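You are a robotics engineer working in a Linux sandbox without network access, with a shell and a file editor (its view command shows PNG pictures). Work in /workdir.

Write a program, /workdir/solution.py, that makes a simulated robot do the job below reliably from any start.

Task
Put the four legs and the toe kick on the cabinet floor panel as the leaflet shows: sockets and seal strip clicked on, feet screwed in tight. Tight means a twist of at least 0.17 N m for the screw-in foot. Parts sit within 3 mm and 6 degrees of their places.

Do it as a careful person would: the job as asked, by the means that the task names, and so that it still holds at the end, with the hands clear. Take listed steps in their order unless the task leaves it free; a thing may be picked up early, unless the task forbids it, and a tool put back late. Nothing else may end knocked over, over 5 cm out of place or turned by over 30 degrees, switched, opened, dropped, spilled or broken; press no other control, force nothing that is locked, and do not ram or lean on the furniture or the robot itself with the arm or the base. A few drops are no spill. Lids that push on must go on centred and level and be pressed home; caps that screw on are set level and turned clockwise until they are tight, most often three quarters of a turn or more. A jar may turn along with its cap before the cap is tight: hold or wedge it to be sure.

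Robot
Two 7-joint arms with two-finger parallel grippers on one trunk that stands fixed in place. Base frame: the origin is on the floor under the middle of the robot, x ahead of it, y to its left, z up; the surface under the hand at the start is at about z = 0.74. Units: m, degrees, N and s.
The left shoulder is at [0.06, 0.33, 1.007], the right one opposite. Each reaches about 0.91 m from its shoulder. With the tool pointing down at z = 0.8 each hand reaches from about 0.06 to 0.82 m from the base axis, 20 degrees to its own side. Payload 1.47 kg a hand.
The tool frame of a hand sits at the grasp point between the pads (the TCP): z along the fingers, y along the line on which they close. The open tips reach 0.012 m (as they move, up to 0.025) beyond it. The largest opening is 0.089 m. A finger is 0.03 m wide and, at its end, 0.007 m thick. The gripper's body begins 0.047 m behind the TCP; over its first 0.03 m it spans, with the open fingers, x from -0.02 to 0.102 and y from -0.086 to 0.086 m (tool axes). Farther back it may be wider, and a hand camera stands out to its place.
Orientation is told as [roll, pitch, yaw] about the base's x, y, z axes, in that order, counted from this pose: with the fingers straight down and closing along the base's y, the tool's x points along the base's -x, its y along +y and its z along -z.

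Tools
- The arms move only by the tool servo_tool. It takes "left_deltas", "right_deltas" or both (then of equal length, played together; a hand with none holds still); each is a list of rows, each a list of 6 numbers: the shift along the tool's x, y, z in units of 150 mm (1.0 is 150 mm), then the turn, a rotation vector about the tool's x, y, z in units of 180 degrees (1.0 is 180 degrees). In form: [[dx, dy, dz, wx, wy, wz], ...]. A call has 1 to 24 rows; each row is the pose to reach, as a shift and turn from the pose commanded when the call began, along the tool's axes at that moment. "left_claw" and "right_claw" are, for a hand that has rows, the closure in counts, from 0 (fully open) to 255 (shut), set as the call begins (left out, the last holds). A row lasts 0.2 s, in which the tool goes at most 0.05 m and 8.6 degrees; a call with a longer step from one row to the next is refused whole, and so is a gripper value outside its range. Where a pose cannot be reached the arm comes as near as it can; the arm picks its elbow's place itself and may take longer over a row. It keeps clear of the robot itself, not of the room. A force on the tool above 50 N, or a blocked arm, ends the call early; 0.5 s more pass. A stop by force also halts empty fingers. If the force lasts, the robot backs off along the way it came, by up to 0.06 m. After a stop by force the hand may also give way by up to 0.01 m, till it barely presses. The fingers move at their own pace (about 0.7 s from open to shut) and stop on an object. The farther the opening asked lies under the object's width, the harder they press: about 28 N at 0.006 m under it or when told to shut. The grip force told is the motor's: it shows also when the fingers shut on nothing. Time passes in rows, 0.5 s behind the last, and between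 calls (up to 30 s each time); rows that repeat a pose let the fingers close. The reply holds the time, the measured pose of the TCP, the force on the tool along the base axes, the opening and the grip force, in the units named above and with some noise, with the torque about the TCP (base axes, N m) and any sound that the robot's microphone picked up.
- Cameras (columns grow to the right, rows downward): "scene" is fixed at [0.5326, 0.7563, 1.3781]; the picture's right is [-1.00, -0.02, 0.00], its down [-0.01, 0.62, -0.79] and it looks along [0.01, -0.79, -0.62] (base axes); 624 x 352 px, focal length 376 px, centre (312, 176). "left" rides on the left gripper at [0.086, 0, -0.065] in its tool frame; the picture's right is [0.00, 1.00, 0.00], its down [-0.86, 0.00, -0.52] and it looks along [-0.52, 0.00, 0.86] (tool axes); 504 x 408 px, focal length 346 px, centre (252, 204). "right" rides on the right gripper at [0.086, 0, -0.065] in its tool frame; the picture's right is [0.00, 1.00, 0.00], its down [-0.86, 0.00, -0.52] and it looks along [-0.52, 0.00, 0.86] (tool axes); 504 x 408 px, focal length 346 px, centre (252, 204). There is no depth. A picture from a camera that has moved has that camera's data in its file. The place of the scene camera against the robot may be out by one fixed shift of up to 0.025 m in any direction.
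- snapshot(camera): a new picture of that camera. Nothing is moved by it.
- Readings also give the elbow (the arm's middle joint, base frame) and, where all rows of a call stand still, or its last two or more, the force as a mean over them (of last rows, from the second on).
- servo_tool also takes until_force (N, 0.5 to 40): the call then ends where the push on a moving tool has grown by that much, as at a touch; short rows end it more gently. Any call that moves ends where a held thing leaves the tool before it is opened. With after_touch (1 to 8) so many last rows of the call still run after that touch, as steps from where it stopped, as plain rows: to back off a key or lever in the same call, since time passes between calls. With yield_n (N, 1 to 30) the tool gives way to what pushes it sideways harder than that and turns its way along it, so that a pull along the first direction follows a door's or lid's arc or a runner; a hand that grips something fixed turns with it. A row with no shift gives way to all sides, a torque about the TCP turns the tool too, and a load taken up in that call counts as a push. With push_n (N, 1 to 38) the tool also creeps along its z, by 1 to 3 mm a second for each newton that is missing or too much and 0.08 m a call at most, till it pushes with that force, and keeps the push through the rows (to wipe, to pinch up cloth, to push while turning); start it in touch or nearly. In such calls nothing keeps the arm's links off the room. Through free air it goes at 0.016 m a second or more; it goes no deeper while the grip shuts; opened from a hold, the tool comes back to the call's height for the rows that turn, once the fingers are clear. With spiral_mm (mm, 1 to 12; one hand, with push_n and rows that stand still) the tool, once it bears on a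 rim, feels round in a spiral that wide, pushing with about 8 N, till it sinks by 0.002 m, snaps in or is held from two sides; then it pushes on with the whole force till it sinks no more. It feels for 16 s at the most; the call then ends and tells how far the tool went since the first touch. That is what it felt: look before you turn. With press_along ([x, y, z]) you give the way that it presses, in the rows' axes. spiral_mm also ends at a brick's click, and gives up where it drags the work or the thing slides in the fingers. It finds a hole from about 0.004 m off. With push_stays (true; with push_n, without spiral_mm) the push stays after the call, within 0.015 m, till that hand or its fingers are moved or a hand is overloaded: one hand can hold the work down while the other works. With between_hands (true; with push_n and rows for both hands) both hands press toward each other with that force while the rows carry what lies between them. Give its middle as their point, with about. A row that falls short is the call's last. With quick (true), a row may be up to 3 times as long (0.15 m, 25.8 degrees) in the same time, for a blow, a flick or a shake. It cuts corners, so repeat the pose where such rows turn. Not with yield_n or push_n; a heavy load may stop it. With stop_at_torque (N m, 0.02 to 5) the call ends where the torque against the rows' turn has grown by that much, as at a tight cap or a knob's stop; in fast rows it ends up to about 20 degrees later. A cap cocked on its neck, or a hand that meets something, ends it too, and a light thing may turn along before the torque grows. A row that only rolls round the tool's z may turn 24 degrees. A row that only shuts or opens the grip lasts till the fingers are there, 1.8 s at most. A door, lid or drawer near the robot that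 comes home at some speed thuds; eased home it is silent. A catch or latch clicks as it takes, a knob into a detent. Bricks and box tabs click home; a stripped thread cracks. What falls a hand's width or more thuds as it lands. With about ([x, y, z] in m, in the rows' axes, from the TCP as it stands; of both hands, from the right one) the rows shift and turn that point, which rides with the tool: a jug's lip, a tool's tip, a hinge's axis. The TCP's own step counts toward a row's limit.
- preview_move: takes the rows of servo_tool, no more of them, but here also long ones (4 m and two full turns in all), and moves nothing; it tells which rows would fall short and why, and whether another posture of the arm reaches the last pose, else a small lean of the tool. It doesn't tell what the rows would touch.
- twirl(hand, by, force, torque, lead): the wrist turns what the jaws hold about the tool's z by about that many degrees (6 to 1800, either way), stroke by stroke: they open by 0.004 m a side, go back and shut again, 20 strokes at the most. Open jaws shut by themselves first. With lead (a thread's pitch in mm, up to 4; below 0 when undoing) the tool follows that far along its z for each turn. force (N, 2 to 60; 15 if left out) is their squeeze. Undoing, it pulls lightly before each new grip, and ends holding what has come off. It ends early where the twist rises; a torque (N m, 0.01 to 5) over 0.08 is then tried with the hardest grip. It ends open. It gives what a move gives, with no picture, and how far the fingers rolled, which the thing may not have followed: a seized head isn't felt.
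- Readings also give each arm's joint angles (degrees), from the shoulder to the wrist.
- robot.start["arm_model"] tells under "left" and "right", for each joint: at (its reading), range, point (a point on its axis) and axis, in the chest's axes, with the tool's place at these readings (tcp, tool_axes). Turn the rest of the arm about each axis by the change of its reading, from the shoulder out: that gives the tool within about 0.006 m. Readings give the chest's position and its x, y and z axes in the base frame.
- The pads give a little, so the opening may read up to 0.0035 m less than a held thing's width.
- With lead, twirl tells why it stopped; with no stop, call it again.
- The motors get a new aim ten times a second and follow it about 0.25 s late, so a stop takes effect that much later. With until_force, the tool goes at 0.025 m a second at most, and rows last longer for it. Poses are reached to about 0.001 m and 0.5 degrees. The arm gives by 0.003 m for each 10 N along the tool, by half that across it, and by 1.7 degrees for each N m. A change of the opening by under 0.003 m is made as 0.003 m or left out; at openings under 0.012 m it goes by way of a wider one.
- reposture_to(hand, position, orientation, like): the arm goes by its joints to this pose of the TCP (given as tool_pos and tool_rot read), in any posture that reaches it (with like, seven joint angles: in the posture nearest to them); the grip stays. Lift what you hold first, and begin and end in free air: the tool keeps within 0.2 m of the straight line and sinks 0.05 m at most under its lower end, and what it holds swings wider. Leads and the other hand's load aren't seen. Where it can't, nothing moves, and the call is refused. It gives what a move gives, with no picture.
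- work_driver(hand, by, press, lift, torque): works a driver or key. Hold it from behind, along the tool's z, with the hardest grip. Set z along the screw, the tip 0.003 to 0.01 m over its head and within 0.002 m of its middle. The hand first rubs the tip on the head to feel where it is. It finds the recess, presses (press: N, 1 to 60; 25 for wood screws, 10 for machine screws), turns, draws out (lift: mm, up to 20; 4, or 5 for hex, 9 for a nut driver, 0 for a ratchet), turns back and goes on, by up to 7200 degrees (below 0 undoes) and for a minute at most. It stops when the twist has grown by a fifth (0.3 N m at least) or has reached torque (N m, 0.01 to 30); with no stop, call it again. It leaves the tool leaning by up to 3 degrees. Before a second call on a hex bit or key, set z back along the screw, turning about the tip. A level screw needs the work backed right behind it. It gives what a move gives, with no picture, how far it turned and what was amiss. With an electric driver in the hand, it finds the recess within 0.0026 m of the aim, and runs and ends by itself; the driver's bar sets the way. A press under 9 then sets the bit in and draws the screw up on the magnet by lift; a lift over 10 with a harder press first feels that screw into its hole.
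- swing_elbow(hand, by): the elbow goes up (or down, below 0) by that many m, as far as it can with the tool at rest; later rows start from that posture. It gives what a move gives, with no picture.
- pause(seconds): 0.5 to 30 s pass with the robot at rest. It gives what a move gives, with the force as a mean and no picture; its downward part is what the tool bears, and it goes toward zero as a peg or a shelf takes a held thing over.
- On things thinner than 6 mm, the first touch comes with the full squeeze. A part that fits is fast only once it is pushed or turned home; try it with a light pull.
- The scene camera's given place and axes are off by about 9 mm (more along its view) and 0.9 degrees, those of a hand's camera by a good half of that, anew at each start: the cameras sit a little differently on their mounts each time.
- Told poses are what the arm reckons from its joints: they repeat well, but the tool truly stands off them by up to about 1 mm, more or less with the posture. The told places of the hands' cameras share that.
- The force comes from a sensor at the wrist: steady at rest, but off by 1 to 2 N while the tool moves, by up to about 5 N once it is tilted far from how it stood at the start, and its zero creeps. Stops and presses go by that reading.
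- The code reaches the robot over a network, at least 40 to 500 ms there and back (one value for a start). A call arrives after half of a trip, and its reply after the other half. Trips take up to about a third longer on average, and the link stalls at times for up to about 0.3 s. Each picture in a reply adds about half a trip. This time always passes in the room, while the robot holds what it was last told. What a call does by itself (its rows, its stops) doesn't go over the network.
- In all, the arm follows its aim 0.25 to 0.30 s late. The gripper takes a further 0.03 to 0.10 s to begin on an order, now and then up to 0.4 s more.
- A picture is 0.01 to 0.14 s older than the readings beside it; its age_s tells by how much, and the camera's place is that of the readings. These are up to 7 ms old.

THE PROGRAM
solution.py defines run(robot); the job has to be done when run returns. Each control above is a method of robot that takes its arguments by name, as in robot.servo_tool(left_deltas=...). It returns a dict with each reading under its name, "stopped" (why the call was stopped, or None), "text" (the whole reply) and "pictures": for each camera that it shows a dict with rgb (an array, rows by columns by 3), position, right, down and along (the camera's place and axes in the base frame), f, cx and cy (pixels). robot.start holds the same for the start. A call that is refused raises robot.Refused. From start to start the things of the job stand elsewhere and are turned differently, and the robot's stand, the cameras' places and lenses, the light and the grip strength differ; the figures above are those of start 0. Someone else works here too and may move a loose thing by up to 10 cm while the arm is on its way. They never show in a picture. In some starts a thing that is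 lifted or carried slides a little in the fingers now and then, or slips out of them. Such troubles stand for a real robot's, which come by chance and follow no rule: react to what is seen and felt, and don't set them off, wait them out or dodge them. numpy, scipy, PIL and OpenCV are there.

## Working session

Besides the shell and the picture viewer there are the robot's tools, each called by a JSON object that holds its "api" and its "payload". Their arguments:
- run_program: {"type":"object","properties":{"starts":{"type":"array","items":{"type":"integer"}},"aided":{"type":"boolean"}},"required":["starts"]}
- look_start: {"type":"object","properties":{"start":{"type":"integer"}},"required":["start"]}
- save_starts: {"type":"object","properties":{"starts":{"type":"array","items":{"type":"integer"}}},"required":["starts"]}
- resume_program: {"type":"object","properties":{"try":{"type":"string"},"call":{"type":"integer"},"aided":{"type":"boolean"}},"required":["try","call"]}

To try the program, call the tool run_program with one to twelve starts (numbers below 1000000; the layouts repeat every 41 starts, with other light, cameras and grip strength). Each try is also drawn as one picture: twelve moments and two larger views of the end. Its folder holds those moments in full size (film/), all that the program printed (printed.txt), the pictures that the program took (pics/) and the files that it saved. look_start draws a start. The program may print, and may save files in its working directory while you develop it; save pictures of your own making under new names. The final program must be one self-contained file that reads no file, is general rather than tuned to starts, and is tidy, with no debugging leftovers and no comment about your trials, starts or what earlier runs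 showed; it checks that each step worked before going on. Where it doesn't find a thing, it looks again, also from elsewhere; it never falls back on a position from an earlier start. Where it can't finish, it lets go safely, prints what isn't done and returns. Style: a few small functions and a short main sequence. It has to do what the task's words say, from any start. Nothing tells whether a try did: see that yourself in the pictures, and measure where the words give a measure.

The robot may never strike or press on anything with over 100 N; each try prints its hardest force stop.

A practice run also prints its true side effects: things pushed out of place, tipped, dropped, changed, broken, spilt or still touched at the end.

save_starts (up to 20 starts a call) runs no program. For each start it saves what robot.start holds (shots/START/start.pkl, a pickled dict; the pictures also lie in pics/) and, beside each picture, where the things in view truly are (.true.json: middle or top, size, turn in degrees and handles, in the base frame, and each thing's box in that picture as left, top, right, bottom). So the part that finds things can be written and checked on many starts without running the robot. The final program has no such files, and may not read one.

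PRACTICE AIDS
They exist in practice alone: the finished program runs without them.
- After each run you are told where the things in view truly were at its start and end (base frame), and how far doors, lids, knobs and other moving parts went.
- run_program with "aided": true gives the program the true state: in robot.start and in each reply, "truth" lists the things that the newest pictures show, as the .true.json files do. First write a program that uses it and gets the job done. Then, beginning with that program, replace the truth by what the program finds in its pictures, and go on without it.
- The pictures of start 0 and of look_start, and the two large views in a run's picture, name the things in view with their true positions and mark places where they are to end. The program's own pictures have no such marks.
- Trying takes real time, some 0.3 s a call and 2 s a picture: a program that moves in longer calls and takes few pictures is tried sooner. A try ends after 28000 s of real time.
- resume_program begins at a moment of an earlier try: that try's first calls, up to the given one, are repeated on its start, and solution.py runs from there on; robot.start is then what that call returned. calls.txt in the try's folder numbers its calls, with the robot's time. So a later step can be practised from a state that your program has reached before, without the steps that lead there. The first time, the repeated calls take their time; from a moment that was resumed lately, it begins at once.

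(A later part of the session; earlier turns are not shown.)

View /workdir/dev/m.png

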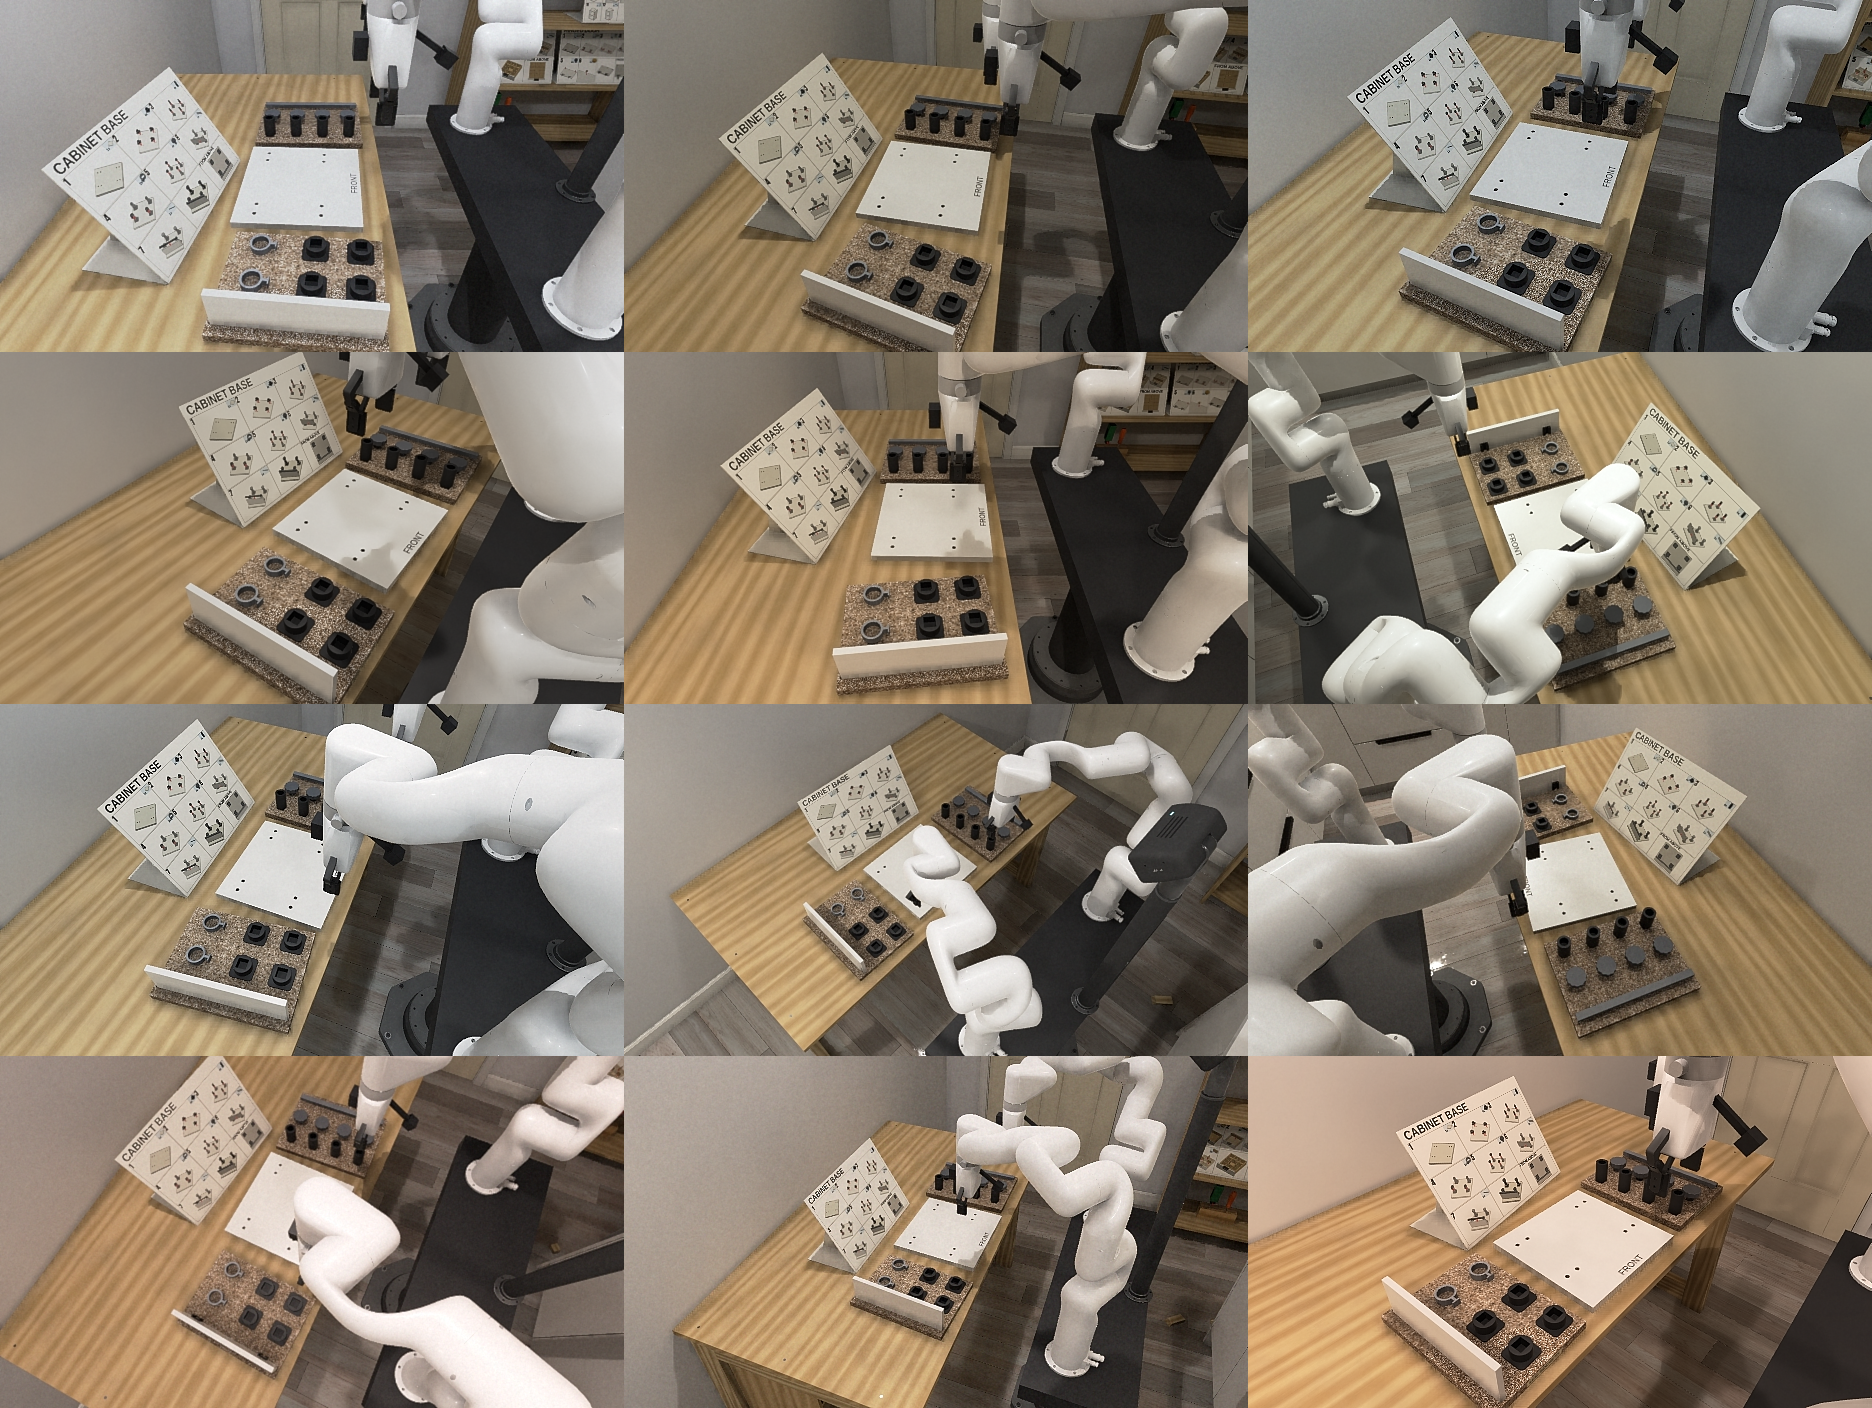

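```bash
cd /workdir; cat > dev/mont.py <<'E'
import pickle, numpy as np, sys
from PIL import Image
cam=sys.argv[1]; ids=[int(a) for a in sys.argv[2:]]
ims=[pickle.load(open(f'shots/{i}/start.pkl','rb'))['pictures'][cam]['rgb'] for i in ids]
while len(ims)%3: ims.append(ims[0]*0)
M=np.vstack([np.hstack(ims[r*3:r*3+3]) for r in range(len(ims)//3)])
Image.fromarray(M).save('dev/m.png')
E
python3 dev/mont.py left 13 14 16 20 21 22; python3 - <<'E'
import json,pickle
for i in range(30):
    T={}
    for c in ['scene','left','right']:
        for x in json.load(open(f'/workdir/shots/{i}/pics/000_{c}.true.json'))['things']:
            T[(x['name'],tuple(x['centre']))]=x
    s=f'{i}: '
    for nm in ['cabinet floor panel','toe kick','seal strip']:
        for (n,c),x in T.items():
            if n==nm: s+=f"{nm[:5]} {c[:2]} {x['yaw']} | "
    odd=[(n,c,x['yaw'],x['tilt']) for (n,c),x in T.items() if x['tilt']!=0 or (n=='leg socket' and c[2]!=0.766) or (n=='leg tube' and c[2]!=0.782) or (n=='screw-in foot' and c[2]!=0.768)or (n=='toe kick clip' and c[2]!=0.768)]
    print(s,len(T),odd)
E
```

```text
0: cabin (0.589, -0.009) -92.0 | toe k (0.58, 0.387) 176.0 |  16 []
1: cabin (0.637, -0.001) -90.0 | toe k (0.64, 0.413) 169.0 |  16 []
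2: cabin (0.54, 0.065) -89.0 | toe k (0.528, 0.474) 173.0 |  16 []
3: cabin (0.422, -0.003) -93.0 | toe k (0.398, 0.407) -180.0 |  16 []
4: cabin (0.511, -0.059) -91.0 | toe k (0.522, 0.376) -174.0 |  16 []
5: cabin (0.582, 0.004) -89.0 | toe k (0.571, 0.382) -180.0 | seal  (0.573, -0.378) -1.0 |  16 []
6: cabin (0.62, 0.0) -90.0 | toe k (0.608, 0.395) -173.0 |  16 []
7: cabin (0.636, 0.005) -90.0 | toe k (0.623, 0.417) 179.0 |  16 []
8: cabin (0.615, 0.002) -94.0 | toe k (0.611, 0.406) -175.0 |  16 []
9: cabin (0.583, 0.038) -91.0 | toe k (0.562, 0.46) 177.0 |  16 []
10: cabin (0.561, -0.052) -92.0 | toe k (0.565, 0.364) 176.0 |  16 []
11: cabin (0.615, 0.007) -91.0 | toe k (0.605, 0.41) -178.0 |  16 []
12: cabin (0.507, 0.044) -91.0 | toe k (0.516, 0.44) 175.0 |  16 []
13: cabin (0.612, 0.117) -97.0 | toe k (0.615, 0.515) 178.0 |  16 []
14: cabin (0.548, 0.048) -89.0 | toe k (0.572, 0.438) -179.0 |  16 [('leg socket', (0.393, 0.374, 0.757), -90.0, 28)]
15: cabin (0.511, -0.04) -84.0 | toe k (0.534, 0.372) 176.0 |  16 []
16: cabin (0.561, 0.112) 0.0 | toe k (0.58, 0.506) 178.0 |  16 []
17: cabin (0.46, 0.049) -94.0 | toe k (0.49, 0.454) 174.0 |  16 []
18: cabin (0.507, -0.007) -90.0 | toe k (0.528, 0.416) 180.0 |  16 []
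19: cabin (0.578, 0.108) -87.0 | toe k (0.582, 0.519) -178.0 |  16 []
20: cabin (0.389, 0.006) 90.0 | toe k (0.439, 0.397) -178.0 |  16 []
21: cabin (0.62, 0.0) -90.0 | toe k (0.637, 0.407) 173.0 |  16 []
22: cabin (0.604, 0.096) 178.0 | toe k (0.609, 0.501) 179.0 |  16 []
23: cabin (0.633, -0.034) -87.0 | toe k (0.634, 0.362) 176.0 |  16 []
24: cabin (0.555, 0.048) -90.0 | toe k (0.59, 0.444) -178.0 |  16 []
25: cabin (0.506, -0.022) -90.0 | toe k (0.526, 0.408) -178.0 |  16 []
26: cabin (0.579, 0.011) -83.0 | toe k (0.589, 0.429) 175.0 |  16 []
27: cabin (0.581, -0.115) -88.0 | toe k (0.564, 0.302) 180.0 |  16 []
28: cabin (0.608, 0.056) -92.0 | toe k (0.623, 0.45) -175.0 |  16 []
29: cabin (0.613, 0.12) -87.0 | toe k (0.614, 0.509) -177.0 |  16 []
```

View /workdir/dev/m.png

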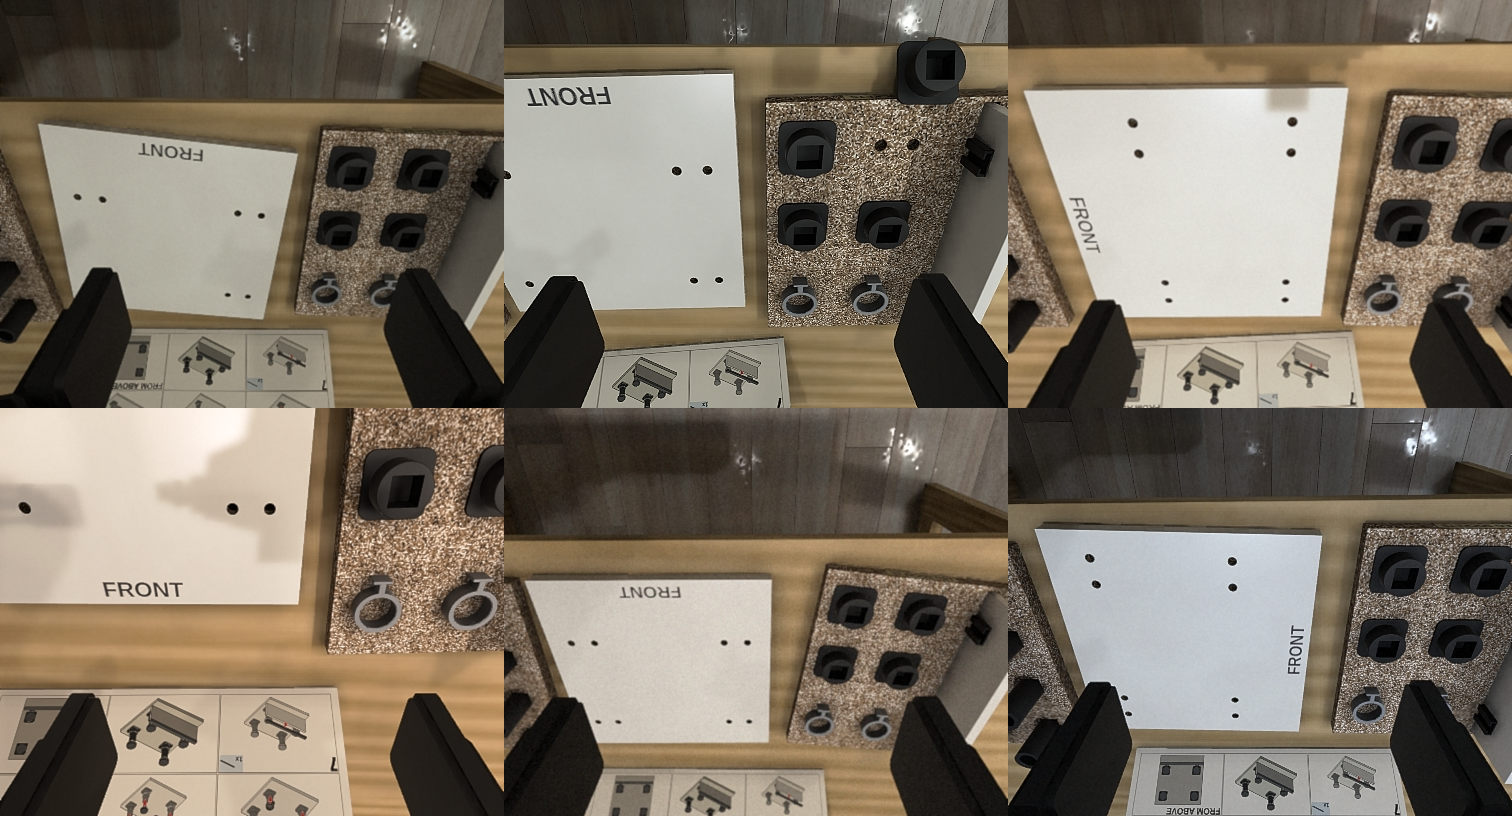

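```bash
cd /workdir; cat > dev/lib0.py <<'E'
import time, pickle
import numpy as np
from scipy.spatial.transform import Rotation as Rot
from PIL import Image
DOWN = np.diag([-1.0, 1.0, -1.0])
def rot(roll=0., pitch=0., yaw=0.):
    return Rot.from_euler('xyz', [roll, pitch, yaw], degrees=True).as_matrix() @ DOWN
class Arm:
    def __init__(s, robot, side):
        s.robot, s.side = robot, side
        s.last = robot.start
        s.p = np.array(robot.start[side+'_tool_pos']); s.R = rot(*robot.start[side+'_tool_rot'])
    def row(s, p, R):
        return list(s.R.T @ (np.asarray(p)-s.p)/0.15) + list(Rot.from_matrix(s.R.T @ R).as_rotvec()/np.pi)
    def call(s, rows, claw=None, **kw):
        kw[s.side+'_deltas'] = [[float(v) for v in r] for r in rows]
        if claw is not None: kw[s.side+'_claw'] = int(claw)
        t=time.time()
        r = s.robot.servo_tool(**kw)
        s.last = r
        print(s.side, 'n',len(rows), 't',r['t'], r[s.side+'_tool_pos'], r[s.side+'_tool_rot'], 'F', r[s.side+'_contact_force'], 'T', r[s.side+'_ft_torque'], 'w', r[s.side+'_grip_width'], r[s.side+'_grasp_force'], 'stop', r['stopped'], list(r['pictures']), 'wall %.1f'%(time.time()-t))
        return r
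    def go(s, p, R=None, claw=None, step=0.045, turn=8.0, hold=0, **kw):
        p = np.asarray(p, float); R = s.R if R is None else R
        rv = Rot.from_matrix(s.R.T @ R).as_rotvec()
        n = max(1, int(np.ceil(max(np.linalg.norm(p-s.p)/step, np.degrees(np.linalg.norm(rv))/turn))))
        p0, R0 = s.p, s.R
        poses = [(p0+(p-p0)*k/n, R0 @ Rot.from_rotvec(rv*k/n).as_matrix()) for k in range(1, n+1)] + [(p,R)]*hold
        for i in range(0, len(poses), 24):
            part = poses[i:i+24]
            r = s.call([s.row(*q) for q in part], claw, **kw)
            s.p, s.R = part[-1]
            if r['stopped']:
                s.sync(); break
        return r
    def sync(s):
        s.p = np.array(s.last[s.side+'_tool_pos']); s.R = rot(*s.last[s.side+'_tool_rot'])
    def look(s, target, dist, R, name=None):
        along = R @ np.array([-0.516,0,0.857]); cam = np.asarray(target) - dist*along
        r = s.go(cam - R @ np.array([0.086,0,-0.065]), R, hold=1)
        return r
E
cat dev/lib0.py > solution.py; cat >> solution.py <<'E'
def run(robot):
    L, Rr = Arm(robot,'left'), Arm(robot,'right')
    r=Rr.go([0.35,-0.35,1.08])
    print(r['text'])
    L.go([0.55,0.0,1.08], rot(0,-25,0), hold=1)
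    r=robot.snapshot(camera='left'); print(r['text'], list(r['pictures']))
    for y in (0.09,0,-0.09):
        for z,x in ((1.0,0.73),(0.93,0.69),(0.86,0.66)):
            L.go([x,y,z], rot(0,-20,0), hold=1)
            robot.snapshot(camera='left')
E
```

```text
(no output)
```

{"api": "run_program", "payload": {"starts": [0]}}

```text
start 0: the program ran to its end; ended at 24 s after 21 calls; force stops 0; side effects: none; picture: runs/004_start0/film.png
truly, at the start (base frame, m): cabinet floor panel middle [0.589, -0.009, 0.749], turned -92.0 degrees; leg tube middle [0.458, -0.227, 0.782], turned -90.0 degrees; leg tube middle [0.536, -0.227, 0.782], turned -90.0 degrees; leg tube middle [0.614, -0.227, 0.782], turned -90.0 degrees; leg tube middle [0.692, -0.227, 0.782], turned -90.0 degrees; toe kick clip middle [0.663, 0.303, 0.768], turned -94.0 degrees; toe kick clip middle [0.657, 0.214, 0.768], turned -94.0 degrees; toe kick middle [0.58, 0.387, 0.796], turned 176.0 degrees; leg socket middle [0.463, 0.318, 0.766], turned -94.0 degrees; screw-in foot middle [0.458, -0.307, 0.768], turned -90.0 degrees; leg socket middle [0.456, 0.228, 0.766], turned -94.0 degrees; screw-in foot middle [0.536, -0.307, 0.768], turned -90.0 degrees; leg socket middle [0.554, 0.311, 0.766], turned -94.0 degrees; screw-in foot middle [0.614, -0.307, 0.768], turned -90.0 degrees; leg socket middle [0.548, 0.221, 0.766], turned -94.0 degrees; screw-in foot middle [0.692, -0.307, 0.768], turned -90.0 degrees
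truly, at the end (base frame, m): cabinet floor panel middle [0.589, -0.009, 0.749], turned -92.0 degrees; leg tube middle [0.458, -0.227, 0.782], turned -90.0 degrees; leg tube middle [0.536, -0.227, 0.782], turned -90.0 degrees; leg tube middle [0.614, -0.227, 0.782], turned -90.0 degrees; leg tube middle [0.692, -0.227, 0.782], turned -90.0 degrees; toe kick clip middle [0.663, 0.303, 0.768], turned -94.0 degrees; toe kick clip middle [0.657, 0.214, 0.768], turned -94.0 degrees; toe kick middle [0.58, 0.387, 0.796], turned 176.0 degrees; leg socket middle [0.463, 0.318, 0.766], turned -94.0 degrees; screw-in foot middle [0.458, -0.307, 0.768], turned -90.0 degrees; leg socket middle [0.456, 0.228, 0.766], turned -94.0 degrees; screw-in foot middle [0.536, -0.307, 0.768], turned -90.0 degrees; leg socket middle [0.554, 0.311, 0.766], turned -94.0 degrees; screw-in foot middle [0.614, -0.307, 0.768], turned -90.0 degrees; leg socket middle [0.548, 0.221, 0.766], turned -94.0 degrees; screw-in foot middle [0.692, -0.307, 0.768], turned -90.0 degrees
right n 3 t 1.5 [0.3494, -0.3499, 1.0798] [0.0, -0.1, 0.0] F [0.2, -0.1, 0.3] T [0.01, 0.03, 0.01] w 0.0888 0.1 stop None [] wall 0.7
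t: 1.5
left_tool_pos: [0.4375, 0.1526, 1.0616]
left_tool_rot: [0.1, 0.0, 0.0]
left_contact_force: [0.0, -0.2, 0.0]
left_ft_torque: [0.02, -0.01, 0.0]
left_grip_width: 0.0888
left_grasp_force: 0.0
left_joint angles: [40.2, -12.4, -13.3, 114.1, -3.0, 78.1, -152.2]
left_elbow: [0.0578, 0.348, 1.3041]
right_tool_pos: [0.3494, -0.3499, 1.0798]
right_tool_rot: [0.0, -0.1, 0.0]
right_contact_force: [0.2, -0.1, 0.3]
right_ft_torque: [0.01, 0.03, 0.01]
right_grip_width: 0.0888
right_grasp_force: 0.1
right_joint angles: [71.7, -61.2, -40.3, 127.3, -35.7, 103.8, -140.3]
right_elbow: [0.0181, -0.5659, 1.1831]
right joints allow a turn about the tool's z of: [360.0, -80.0]
chest position: [-0.0001, 0.0002, 1.0071]
chest axes: [[1.0, -0.0001, 0.0], [0.0001, 1.0, 0.0], [0.0, 0.0, 1.0]]
left n 6 t 3.5 [0.5497, -0.0005, 1.0803] [0.1, -25.0, -0.1] F [-0.1, 0.0, -0.1] T [0.0, -0.02, -0.01] w 0.0888 0.1 stop None [] wall 0.8
taken ['left']
left n 6 t 6.2 [0.7303, 0.0907, 0.9996] [0.0, -20.1, 0.0] F [0.1, -0.1, -0.1] T [0.01, 0.0, 0.0] w 0.0888 0.0 stop None [] wall 1.0
left n 3 t 8.1 [0.6895, 0.0907, 0.9299] [0.1, -20.1, 0.0] F [0.4, -0.3, -0.1] T [0.05, 0.06, 0.01] w 0.0888 0.1 stop None [] wall 0.7
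left n 3 t 10.0 [0.6595, 0.0904, 0.8596] [0.1, -20.1, -0.1] F [0.2, -0.1, -0.4] T [0.01, 0.01, 0.0] w 0.0888 0.0 stop None [] wall 0.6
left n 6 t 12.5 [0.7303, 0.0003, 0.9996] [0.1, -20.0, 0.0] F [-0.2, 0.3, -0.4] T [-0.05, -0.05, -0.02] w 0.0888 0.0 stop None [] wall 1.0
left n 3 t 14.4 [0.69, 0.0005, 0.9293] [0.1, -20.2, -0.1] F [-0.1, -0.1, -0.1] T [0.02, -0.02, 0.0] w 0.0888 0.1 stop None [] wall 0.7
left n 3 t 16.4 [0.6597, 0.0003, 0.8596] [0.1, -20.1, -0.1] F [0.0, 0.2, -0.2] T [-0.02, -0.01, -0.01] w 0.0888 0.1 stop None [] wall 0.7
left n 6 t 18.9 [0.7152, -0.0709, 0.9709] [0.1, -20.0, 0.0] F [-0.2, 0.2, -0.1] T [-0.04, -0.04, -0.01] w 0.0888 0.1 stop None [] wall 1.0
left n 3 t 21.2 [0.6747, -0.0706, 0.9025] [-0.2, -20.1, 0.1] F [-0.2, 0.1, 0.3] T [0.0, -0.02, -0.01] w 0.0888 0.0 stop None [] wall 0.8
left n 3 t 23.1 [0.6448, -0.0709, 0.8315] [-0.1, -20.0, 0.1] F [-0.1, 0.1, -0.3] T [-0.02, -0.03, -0.01] w 0.0888 0.1 stop None [] wall 0.7
```

```bash
cd /workdir; ls runs/004_start0 runs/004_start0/pics; cat runs/004_start0/calls.txt | head -8; cat > dev/tile.py <<'E'
import sys, numpy as np
from PIL import Image, ImageDraw
# usage: tile.py cols scale [r] files...
cols=int(sys.argv[1]); sc=float(sys.argv[2]); fs=sys.argv[3:]
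rot=False
if fs[0]=='r': rot=True; fs=fs[1:]
ims=[]
for f in fs:
    im=Image.open(f).convert('RGB')
    if rot: im=im.rotate(180)
    im=im.resize((int(im.width*sc),int(im.height*sc)),Image.BICUBIC)
    ImageDraw.Draw(im).text((4,4),f.split('/')[-1],fill=(255,255,0))
    ims.append(im)
W=max(i.width for i in ims);H=max(i.height for i in ims)
rows=(len(ims)+cols-1)//cols
M=Image.new('RGB',(W*cols,H*rows))
for k,im in enumerate(ims): M.paste(im,((k%cols)*W,(k//cols)*H))
M.save('/workdir/dev/m.png')
E
python3 dev/tile.py 4 1 r runs/004_start0/pics/0[01][0-9]_left.png
```

```text
runs/004_start0:
calls.txt
film
film.png
pics
printed.txt
solution.py

runs/004_start0/pics:
000_left.json
000_left.png
000_right.json
000_right.png
000_scene.json
000_scene.png
003_left.json
003_left.png
006_left.json
006_left.png
008_left.json
008_left.png
010_left.json
010_left.png
013_left.json
013_left.png
015_left.json
015_left.png
017_left.json
017_left.png
020_left.json
020_left.png
022_left.json
022_left.png
024_left.json
024_left.png
1 1.5 s servo_tool
2 3.5 s servo_tool
3 3.8 s snapshot
4 6.2 s servo_tool
5 6.6 s snapshot
6 8.1 s servo_tool
7 8.5 s snapshot
8 10.0 s servo_tool
```

View /workdir/dev/m.png

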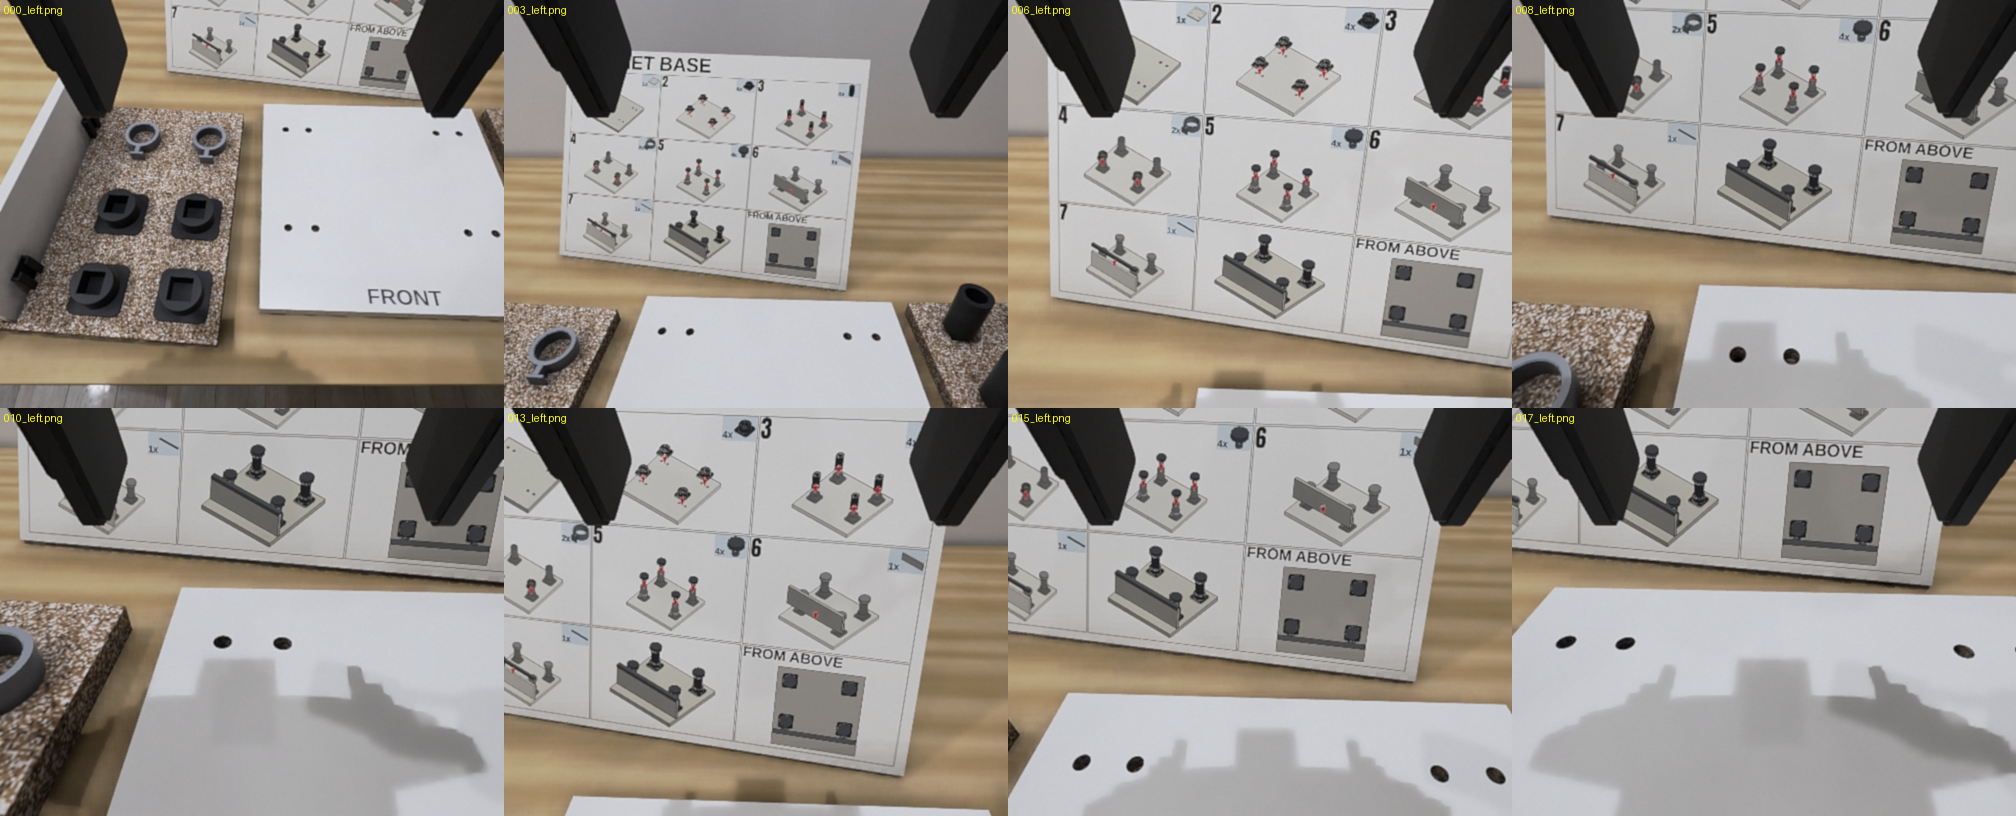

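```bash
cd /workdir; cat > dev/u.py <<'E'
import json, numpy as np, cv2
from PIL import Image
def load(f):
    f=f.replace('.png','').replace('.json','')
    d=json.load(open(f+'.json'))
    d={k:(np.array(v) if isinstance(v,list) else v) for k,v in d.items()}
    d['rgb']=np.array(Image.open(f+'.png').convert('RGB'))
    return d
def ray(c,u,v):
    d=c['along']+c['right']*(u-c['cx'])/c['f']+c['down']*(v-c['cy'])/c['f']
    return d/np.linalg.norm(d)
def proj(c,P):
    d=np.asarray(P,float)-c['position']; z=d@c['along']
    return np.stack([c['cx']+c['f']*(d@c['right'])/z, c['cy']+c['f']*(d@c['down'])/z],-1)
def onz(c,u,v,z):
    d=ray(c,u,v); return c['position']+d*(z-c['position'][2])/d[2]
def tri(obs):
    A=np.zeros((3,3));b=np.zeros(3)
    for c,u,v in obs:
        d=ray(c,u,v);M=np.eye(3)-np.outer(d,d);A+=M;b+=M@c['position']
    P=np.linalg.solve(A,b)
    return P,max(np.linalg.norm(proj(c,P)-[u,v]) for c,u,v in obs)
E
python3 - <<'E'
import sys; sys.path.insert(0,'/workdir/dev')
from u import *
a=load('/workdir/runs/004_start0/pics/006_left');b=load('/workdir/runs/004_start0/pics/013_left')
s=cv2.SIFT_create()
ka,da=s.detectAndCompute(a['rgb'],None);kb,db=s.detectAndCompute(b['rgb'],None)
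P=[]
for m,n in cv2.BFMatcher().knnMatch(da,db,k=2):
    if m.distance<0.6*n.distance:
        p,e=tri([(a,*ka[m.queryIdx].pt),(b,*kb[m.trainIdx].pt)])
        if e<2 and 0.7<p[0]<1.2: P.append(p)
P=np.array(P);print(len(P));c=P.mean(0);n=np.linalg.svd(P-c)[2][2];print(c,n,np.std((P-c)@n))
a=load('/workdir/runs/004_start0/pics/003_left')
for u,v in [(72,52),(366,60),(56,255),(343,290),(203,115),(300,120),(105,165),(198,180),(295,190),(103,232),(195,240),(290,250)]:
    d=ray(a,503-u,407-v);print((a['position']+d*((c-a['position'])@n)/(d@n)).round(3))
E
```

```text
257
[0.8507637  0.0370791  0.85339476] [-0.85792002  0.14011995  0.49430722] 0.00627954009720404
[0.975 0.254 1.007]
[ 0.911 -0.147  1.009]
[0.832 0.291 0.749]
[ 0.764 -0.125  0.749]
[0.905 0.064 0.939]
[ 0.884 -0.066  0.94 ]
[0.889 0.209 0.871]
[0.861 0.072 0.862]
[ 0.839 -0.06   0.86 ]
[0.841 0.215 0.786]
[0.82  0.077 0.788]
[ 0.799 -0.054  0.789]
```

```bash
cd /workdir; python3 - <<'E'
s=open('dev/lib0.py').read()
s=s.replace("""            if r['stopped']:
                s.sync(); break
""","""            if r['stopped'] or np.linalg.norm(np.array(r[s.side+'_tool_pos'])-s.p)>0.004:
                print('SHORT', s.p, [l for l in r['text'].split('\\n') if ':' not in l[:28] or 'short' in l or 'reach' in l])
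                s.sync(); break
""")
open('dev/lib0.py','w').write(s)
E
cat dev/lib0.py > solution.py; cat >> solution.py <<'E'
def run(robot):
    L, Rr = Arm(robot,'left'), Arm(robot,'right')
    r=Rr.go([0.30,-0.40,1.08])
    R=rot(0,-29,-9)
    L.go([0.65,0.1,1.05],R)
    for t in [(0.905,0.064,0.939),(0.889,0.209,0.871),(0.861,0.072,0.862),(0.841,0.215,0.788),(0.82,0.077,0.79)]:
        L.look(t,0.145,R); robot.snapshot(camera='left')
    L.go([0.5,0.25,1.0],rot())
    L.go([0.35,0.40,1.05],rot())
    Rr.go([0.65,-0.1,1.05],R)
    for t in [(0.884,-0.066,0.94),(0.839,-0.06,0.86),(0.799,-0.054,0.79)]:
        Rr.look(t,0.145,R); robot.snapshot(camera='right')
    Rr.go([0.5,-0.25,1.0],rot())
    # parts
    Rr.look((0.458,-0.227,0.819),0.14,rot(0,20,0)); robot.snapshot(camera='right')
    Rr.look((0.458,-0.27,0.79),0.17,rot(0,-25,0)); robot.snapshot(camera='right')
    Rr.look((0.44,-0.37,0.775),0.15,rot(0,-35,0)); robot.snapshot(camera='right')
    Rr.go([0.35,-0.35,1.0],rot())
    L.look((0.456,0.228,0.784),0.14,rot(0,20,0)); robot.snapshot(camera='left')
    L.look((0.456,0.228,0.77),0.15,rot(0,-25,0)); robot.snapshot(camera='left')
    L.go([0.55,0.22,0.92],rot())
    L.look((0.657,0.214,0.776),0.14,rot(0,15,0)); robot.snapshot(camera='left')
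    L.go([0.55,0.22,0.92],rot())
    L.go([0.5,0.25,0.95],rot(0,0,70))
    L.look((0.48,0.38,0.80),0.17,rot(0,0,70)); robot.snapshot(camera='left')
    L.look((0.48,0.38,0.80),0.17,rot(0,25,70)); robot.snapshot(camera='left')
    L.look((0.58,0.38,0.80),0.28,rot(0,-10,86)); robot.snapshot(camera='left')
E
```

```text
(no output)
```

{"api": "run_program", "payload": {"starts": [0]}}

```text
start 0: the program ran to its end; ended at 68 s after 44 calls; force stops 0; side effects: none; picture: runs/005_start0/film.png
truly, at the start (base frame, m): cabinet floor panel middle [0.589, -0.009, 0.749], turned -92.0 degrees; leg tube middle [0.458, -0.227, 0.782], turned -90.0 degrees; leg tube middle [0.536, -0.227, 0.782], turned -90.0 degrees; leg tube middle [0.614, -0.227, 0.782], turned -90.0 degrees; leg tube middle [0.692, -0.227, 0.782], turned -90.0 degrees; toe kick clip middle [0.663, 0.303, 0.768], turned -94.0 degrees; toe kick clip middle [0.657, 0.214, 0.768], turned -94.0 degrees; toe kick middle [0.58, 0.387, 0.796], turned 176.0 degrees; leg socket middle [0.463, 0.318, 0.766], turned -94.0 degrees; screw-in foot middle [0.458, -0.307, 0.768], turned -90.0 degrees; leg socket middle [0.456, 0.228, 0.766], turned -94.0 degrees; screw-in foot middle [0.536, -0.307, 0.768], turned -90.0 degrees; leg socket middle [0.554, 0.311, 0.766], turned -94.0 degrees; screw-in foot middle [0.614, -0.307, 0.768], turned -90.0 degrees; leg socket middle [0.548, 0.221, 0.766], turned -94.0 degrees; screw-in foot middle [0.692, -0.307, 0.768], turned -90.0 degrees
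truly, at the end (base frame, m): cabinet floor panel middle [0.589, -0.009, 0.749], turned -92.0 degrees; leg tube middle [0.458, -0.227, 0.782], turned -90.0 degrees; leg tube middle [0.536, -0.227, 0.782], turned -90.0 degrees; leg tube middle [0.614, -0.227, 0.782], turned -90.0 degrees; leg tube middle [0.692, -0.227, 0.782], turned -90.0 degrees; toe kick clip middle [0.663, 0.303, 0.768], turned -94.0 degrees; toe kick clip middle [0.657, 0.214, 0.768], turned -94.0 degrees; toe kick middle [0.58, 0.387, 0.796], turned 176.0 degrees; leg socket middle [0.463, 0.318, 0.766], turned -94.0 degrees; screw-in foot middle [0.458, -0.307, 0.768], turned -90.0 degrees; leg socket middle [0.456, 0.228, 0.766], turned -94.0 degrees; screw-in foot middle [0.536, -0.307, 0.768], turned -90.0 degrees; leg socket middle [0.554, 0.311, 0.766], turned -94.0 degrees; screw-in foot middle [0.614, -0.307, 0.768], turned -90.0 degrees; leg socket middle [0.548, 0.221, 0.766], turned -94.0 degrees; screw-in foot middle [0.692, -0.307, 0.768], turned -90.0 degrees
grees)', "right joints allow a turn about the tool's z of: [300.0, -50.0]"]
right n 4 t 28.0 [0.7869, -0.0749, 1.005] [0.0, -29.1, -8.9] F [0.3, 0.7, 1.0] T [-0.06, 0.12, -0.06] w 0.0888 0.1 stop None [] wall 0.8
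SHORT [ 0.82027936 -0.05703494  0.91725451] ['right hand out of reach, approached as far as the arm can: row 1 (row 1: joint 1 at its end (1 is at the shoulder); short by 0.023 m and 0.0 degrees)', "right joints allow a turn about the tool's z of: [300.0, -50.0]"]
right n 5 t 30.5 [0.7803, -0.0509, 0.8473] [0.4, -28.9, -9.2] F [-0.1, 0.9, 1.2] T [-0.1, 0.08, -0.05] w 0.0888 0.0 stop None [] wall 0.9
right n 9 t 33.6 [0.4993, -0.2499, 0.9994] [0.3, -0.3, 0.0] F [-0.1, 0.0, 0.7] T [0.0, 0.0, 0.01] w 0.0888 0.2 stop None [] wall 1.2
right n 5 t 35.5 [0.4888, -0.2263, 0.8651] [0.1, 20.1, -0.1] F [-0.7, 0.3, -0.7] T [-0.04, -0.05, 0.03] w 0.0888 0.1 stop None [] wall 0.8
right n 7 t 38.1 [0.4215, -0.2693, 0.8618] [0.2, -25.0, -0.3] F [0.3, 0.5, 1.0] T [-0.06, 0.12, -0.02] w 0.0888 0.2 stop None [] wall 1.1
right n 4 t 40.2 [0.4099, -0.3694, 0.8316] [0.2, -34.9, -0.1] F [0.2, 0.9, 0.9] T [-0.1, 0.12, -0.07] w 0.0888 0.0 stop None [] wall 0.9
right n 5 t 42.5 [0.3502, -0.3503, 0.9995] [0.0, -0.2, -0.3] F [0.1, 0.1, 0.6] T [-0.01, 0.02, 0.01] w 0.0888 0.0 stop None [] wall 0.9
left n 8 t 45.8 [0.4878, 0.2282, 0.832] [-0.1, 20.0, -0.2] F [0.0, 0.1, -0.1] T [-0.01, 0.0, 0.02] w 0.0888 0.0 stop None [] wall 1.6
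left n 7 t 49.3 [0.4367, 0.2282, 0.8317] [-0.1, -25.1, 0.1] F [0.2, 0.4, 0.0] T [-0.05, 0.02, -0.02] w 0.0888 0.0 stop None [] wall 1.4
left n 4 t 52.3 [0.5494, 0.2208, 0.92] [-0.2, -0.1, 0.0] F [0.5, -0.2, -0.1] T [0.01, 0.07, 0.0] w 0.0888 0.1 stop None [] wall 1.1
left n 5 t 54.3 [0.6841, 0.2146, 0.8258] [-0.1, 15.2, 0.0] F [0.0, 0.0, 0.5] T [0.01, -0.02, 0.0] w 0.0888 0.1 stop None [] wall 0.9
left n 4 t 57.2 [0.5501, 0.2194, 0.9198] [-0.1, 0.1, 0.0] F [0.1, -0.3, 0.0] T [0.04, 0.01, 0.0] w 0.0888 0.1 stop None [] wall 1.1
left n 9 t 59.9 [0.4997, 0.2499, 0.9499] [0.0, 0.2, 70.2] F [-0.1, -0.6, 0.0] T [0.08, 0.0, 0.01] w 0.0888 0.1 stop None [] wall 1.2
left n 5 t 61.9 [0.4794, 0.3786, 0.8805] [0.0, 0.2, 70.0] F [0.1, -0.3, 0.0] T [0.04, 0.0, 0.0] w 0.0888 0.0 stop None [] wall 1.0
left n 5 t 64.1 [0.4912, 0.4106, 0.8735] [0.0, 25.3, 69.9] F [0.4, -1.0, -1.6] T [0.04, 0.07, -0.05] w 0.0888 0.2 stop None [] wall 0.9
left n 6 t 67.5 [0.5732, 0.2933, 0.9621] [0.0, -9.9, 86.1] F [0.4, 0.3, 0.9] T [-0.06, 0.05, 0.01] w 0.0888 0.0 stop None [] wall 1.3
```

```bash
cd /workdir; grep -n SHORT runs/005_start0/printed.txt; ls runs/005_start0/pics/*.png | tr '\n' ' '; python3 dev/tile.py 4 1 r $(ls runs/005_start0/pics/*.png | tail -n +4 | head -8)
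```

```text
4:SHORT [0.88627936 0.06696506 0.99625451] ['left hand out of reach, approached as far as the arm can: row 5 (row 5: the arm is stretched; short by 0.021 m and 0.0 degrees)', "left joints allow a turn about the tool's z of: [0.0, -350.0]"]
13:SHORT [ 0.86527936 -0.06303494  0.99725451] ['right hand out of reach, approached as far as the arm can: row 4 (row 4: joint 1 at its end (1 is at the shoulder); short by 0.041 m and 0.0 degrees)', "right joints allow a turn about the tool's z of: [300.0, -50.0]"]
15:SHORT [ 0.82027936 -0.05703494  0.91725451] ['right hand out of reach, approached as far as the arm can: row 1 (row 1: joint 1 at its end (1 is at the shoulder); short by 0.023 m and 0.0 degrees)', "right joints allow a turn about the tool's z of: [300.0, -50.0]"]
runs/005_start0/pics/000_left.png runs/005_start0/pics/000_right.png runs/005_start0/pics/000_scene.png runs/005_start0/pics/005_left.png runs/005_start0/pics/007_left.png runs/005_start0/pics/009_left.png runs/005_start0/pics/012_left.png runs/005_start0/pics/014_left.png runs/005_start0/pics/021_right.png runs/005_start0/pics/023_right.png runs/005_start0/pics/026_right.png runs/005_start0/pics/029_right.png runs/005_start0/pics/032_right.png runs/005_start0/pics/034_right.png runs/005_start0/pics/038_left.png runs/005_start0/pics/041_left.png runs/005_start0/pics/045_left.png runs/005_start0/pics/050_left.png runs/005_start0/pics/052_left.png runs/005_start0/pics/055_left.png 
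```

View /workdir/dev/m.png

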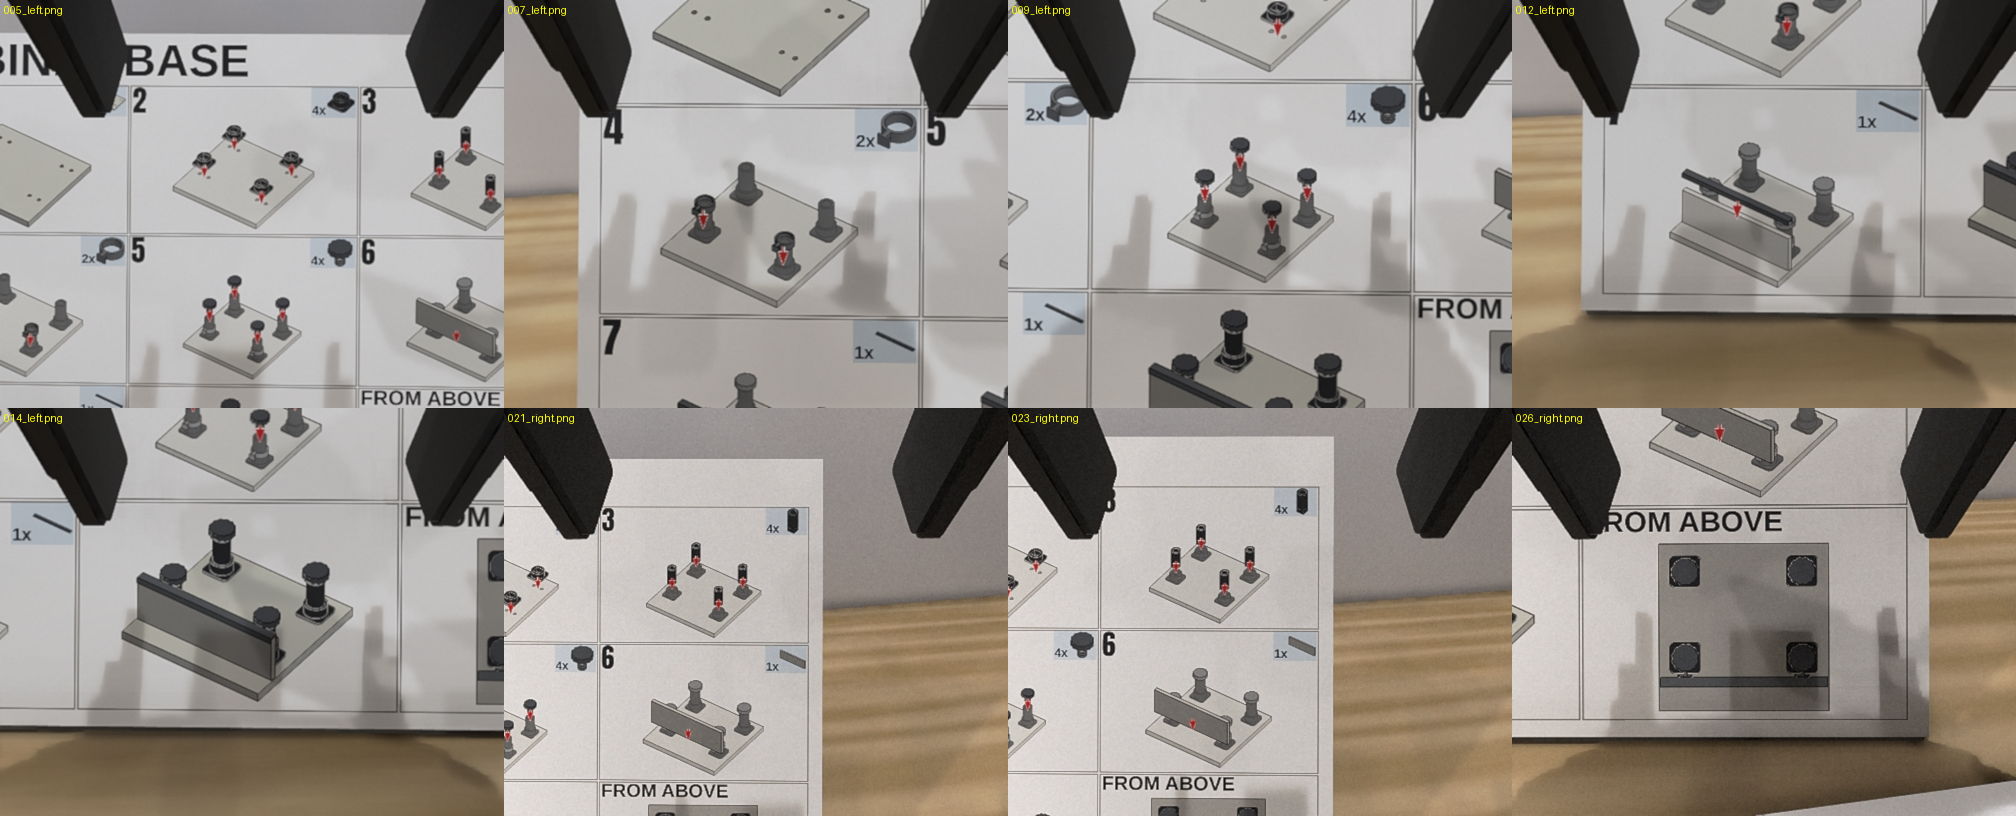

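```bash
cd /workdir; python3 dev/tile.py 3 1.3 r $(ls runs/005_start0/pics/*.png | tail -n 9)
```

```text
(no output)
```

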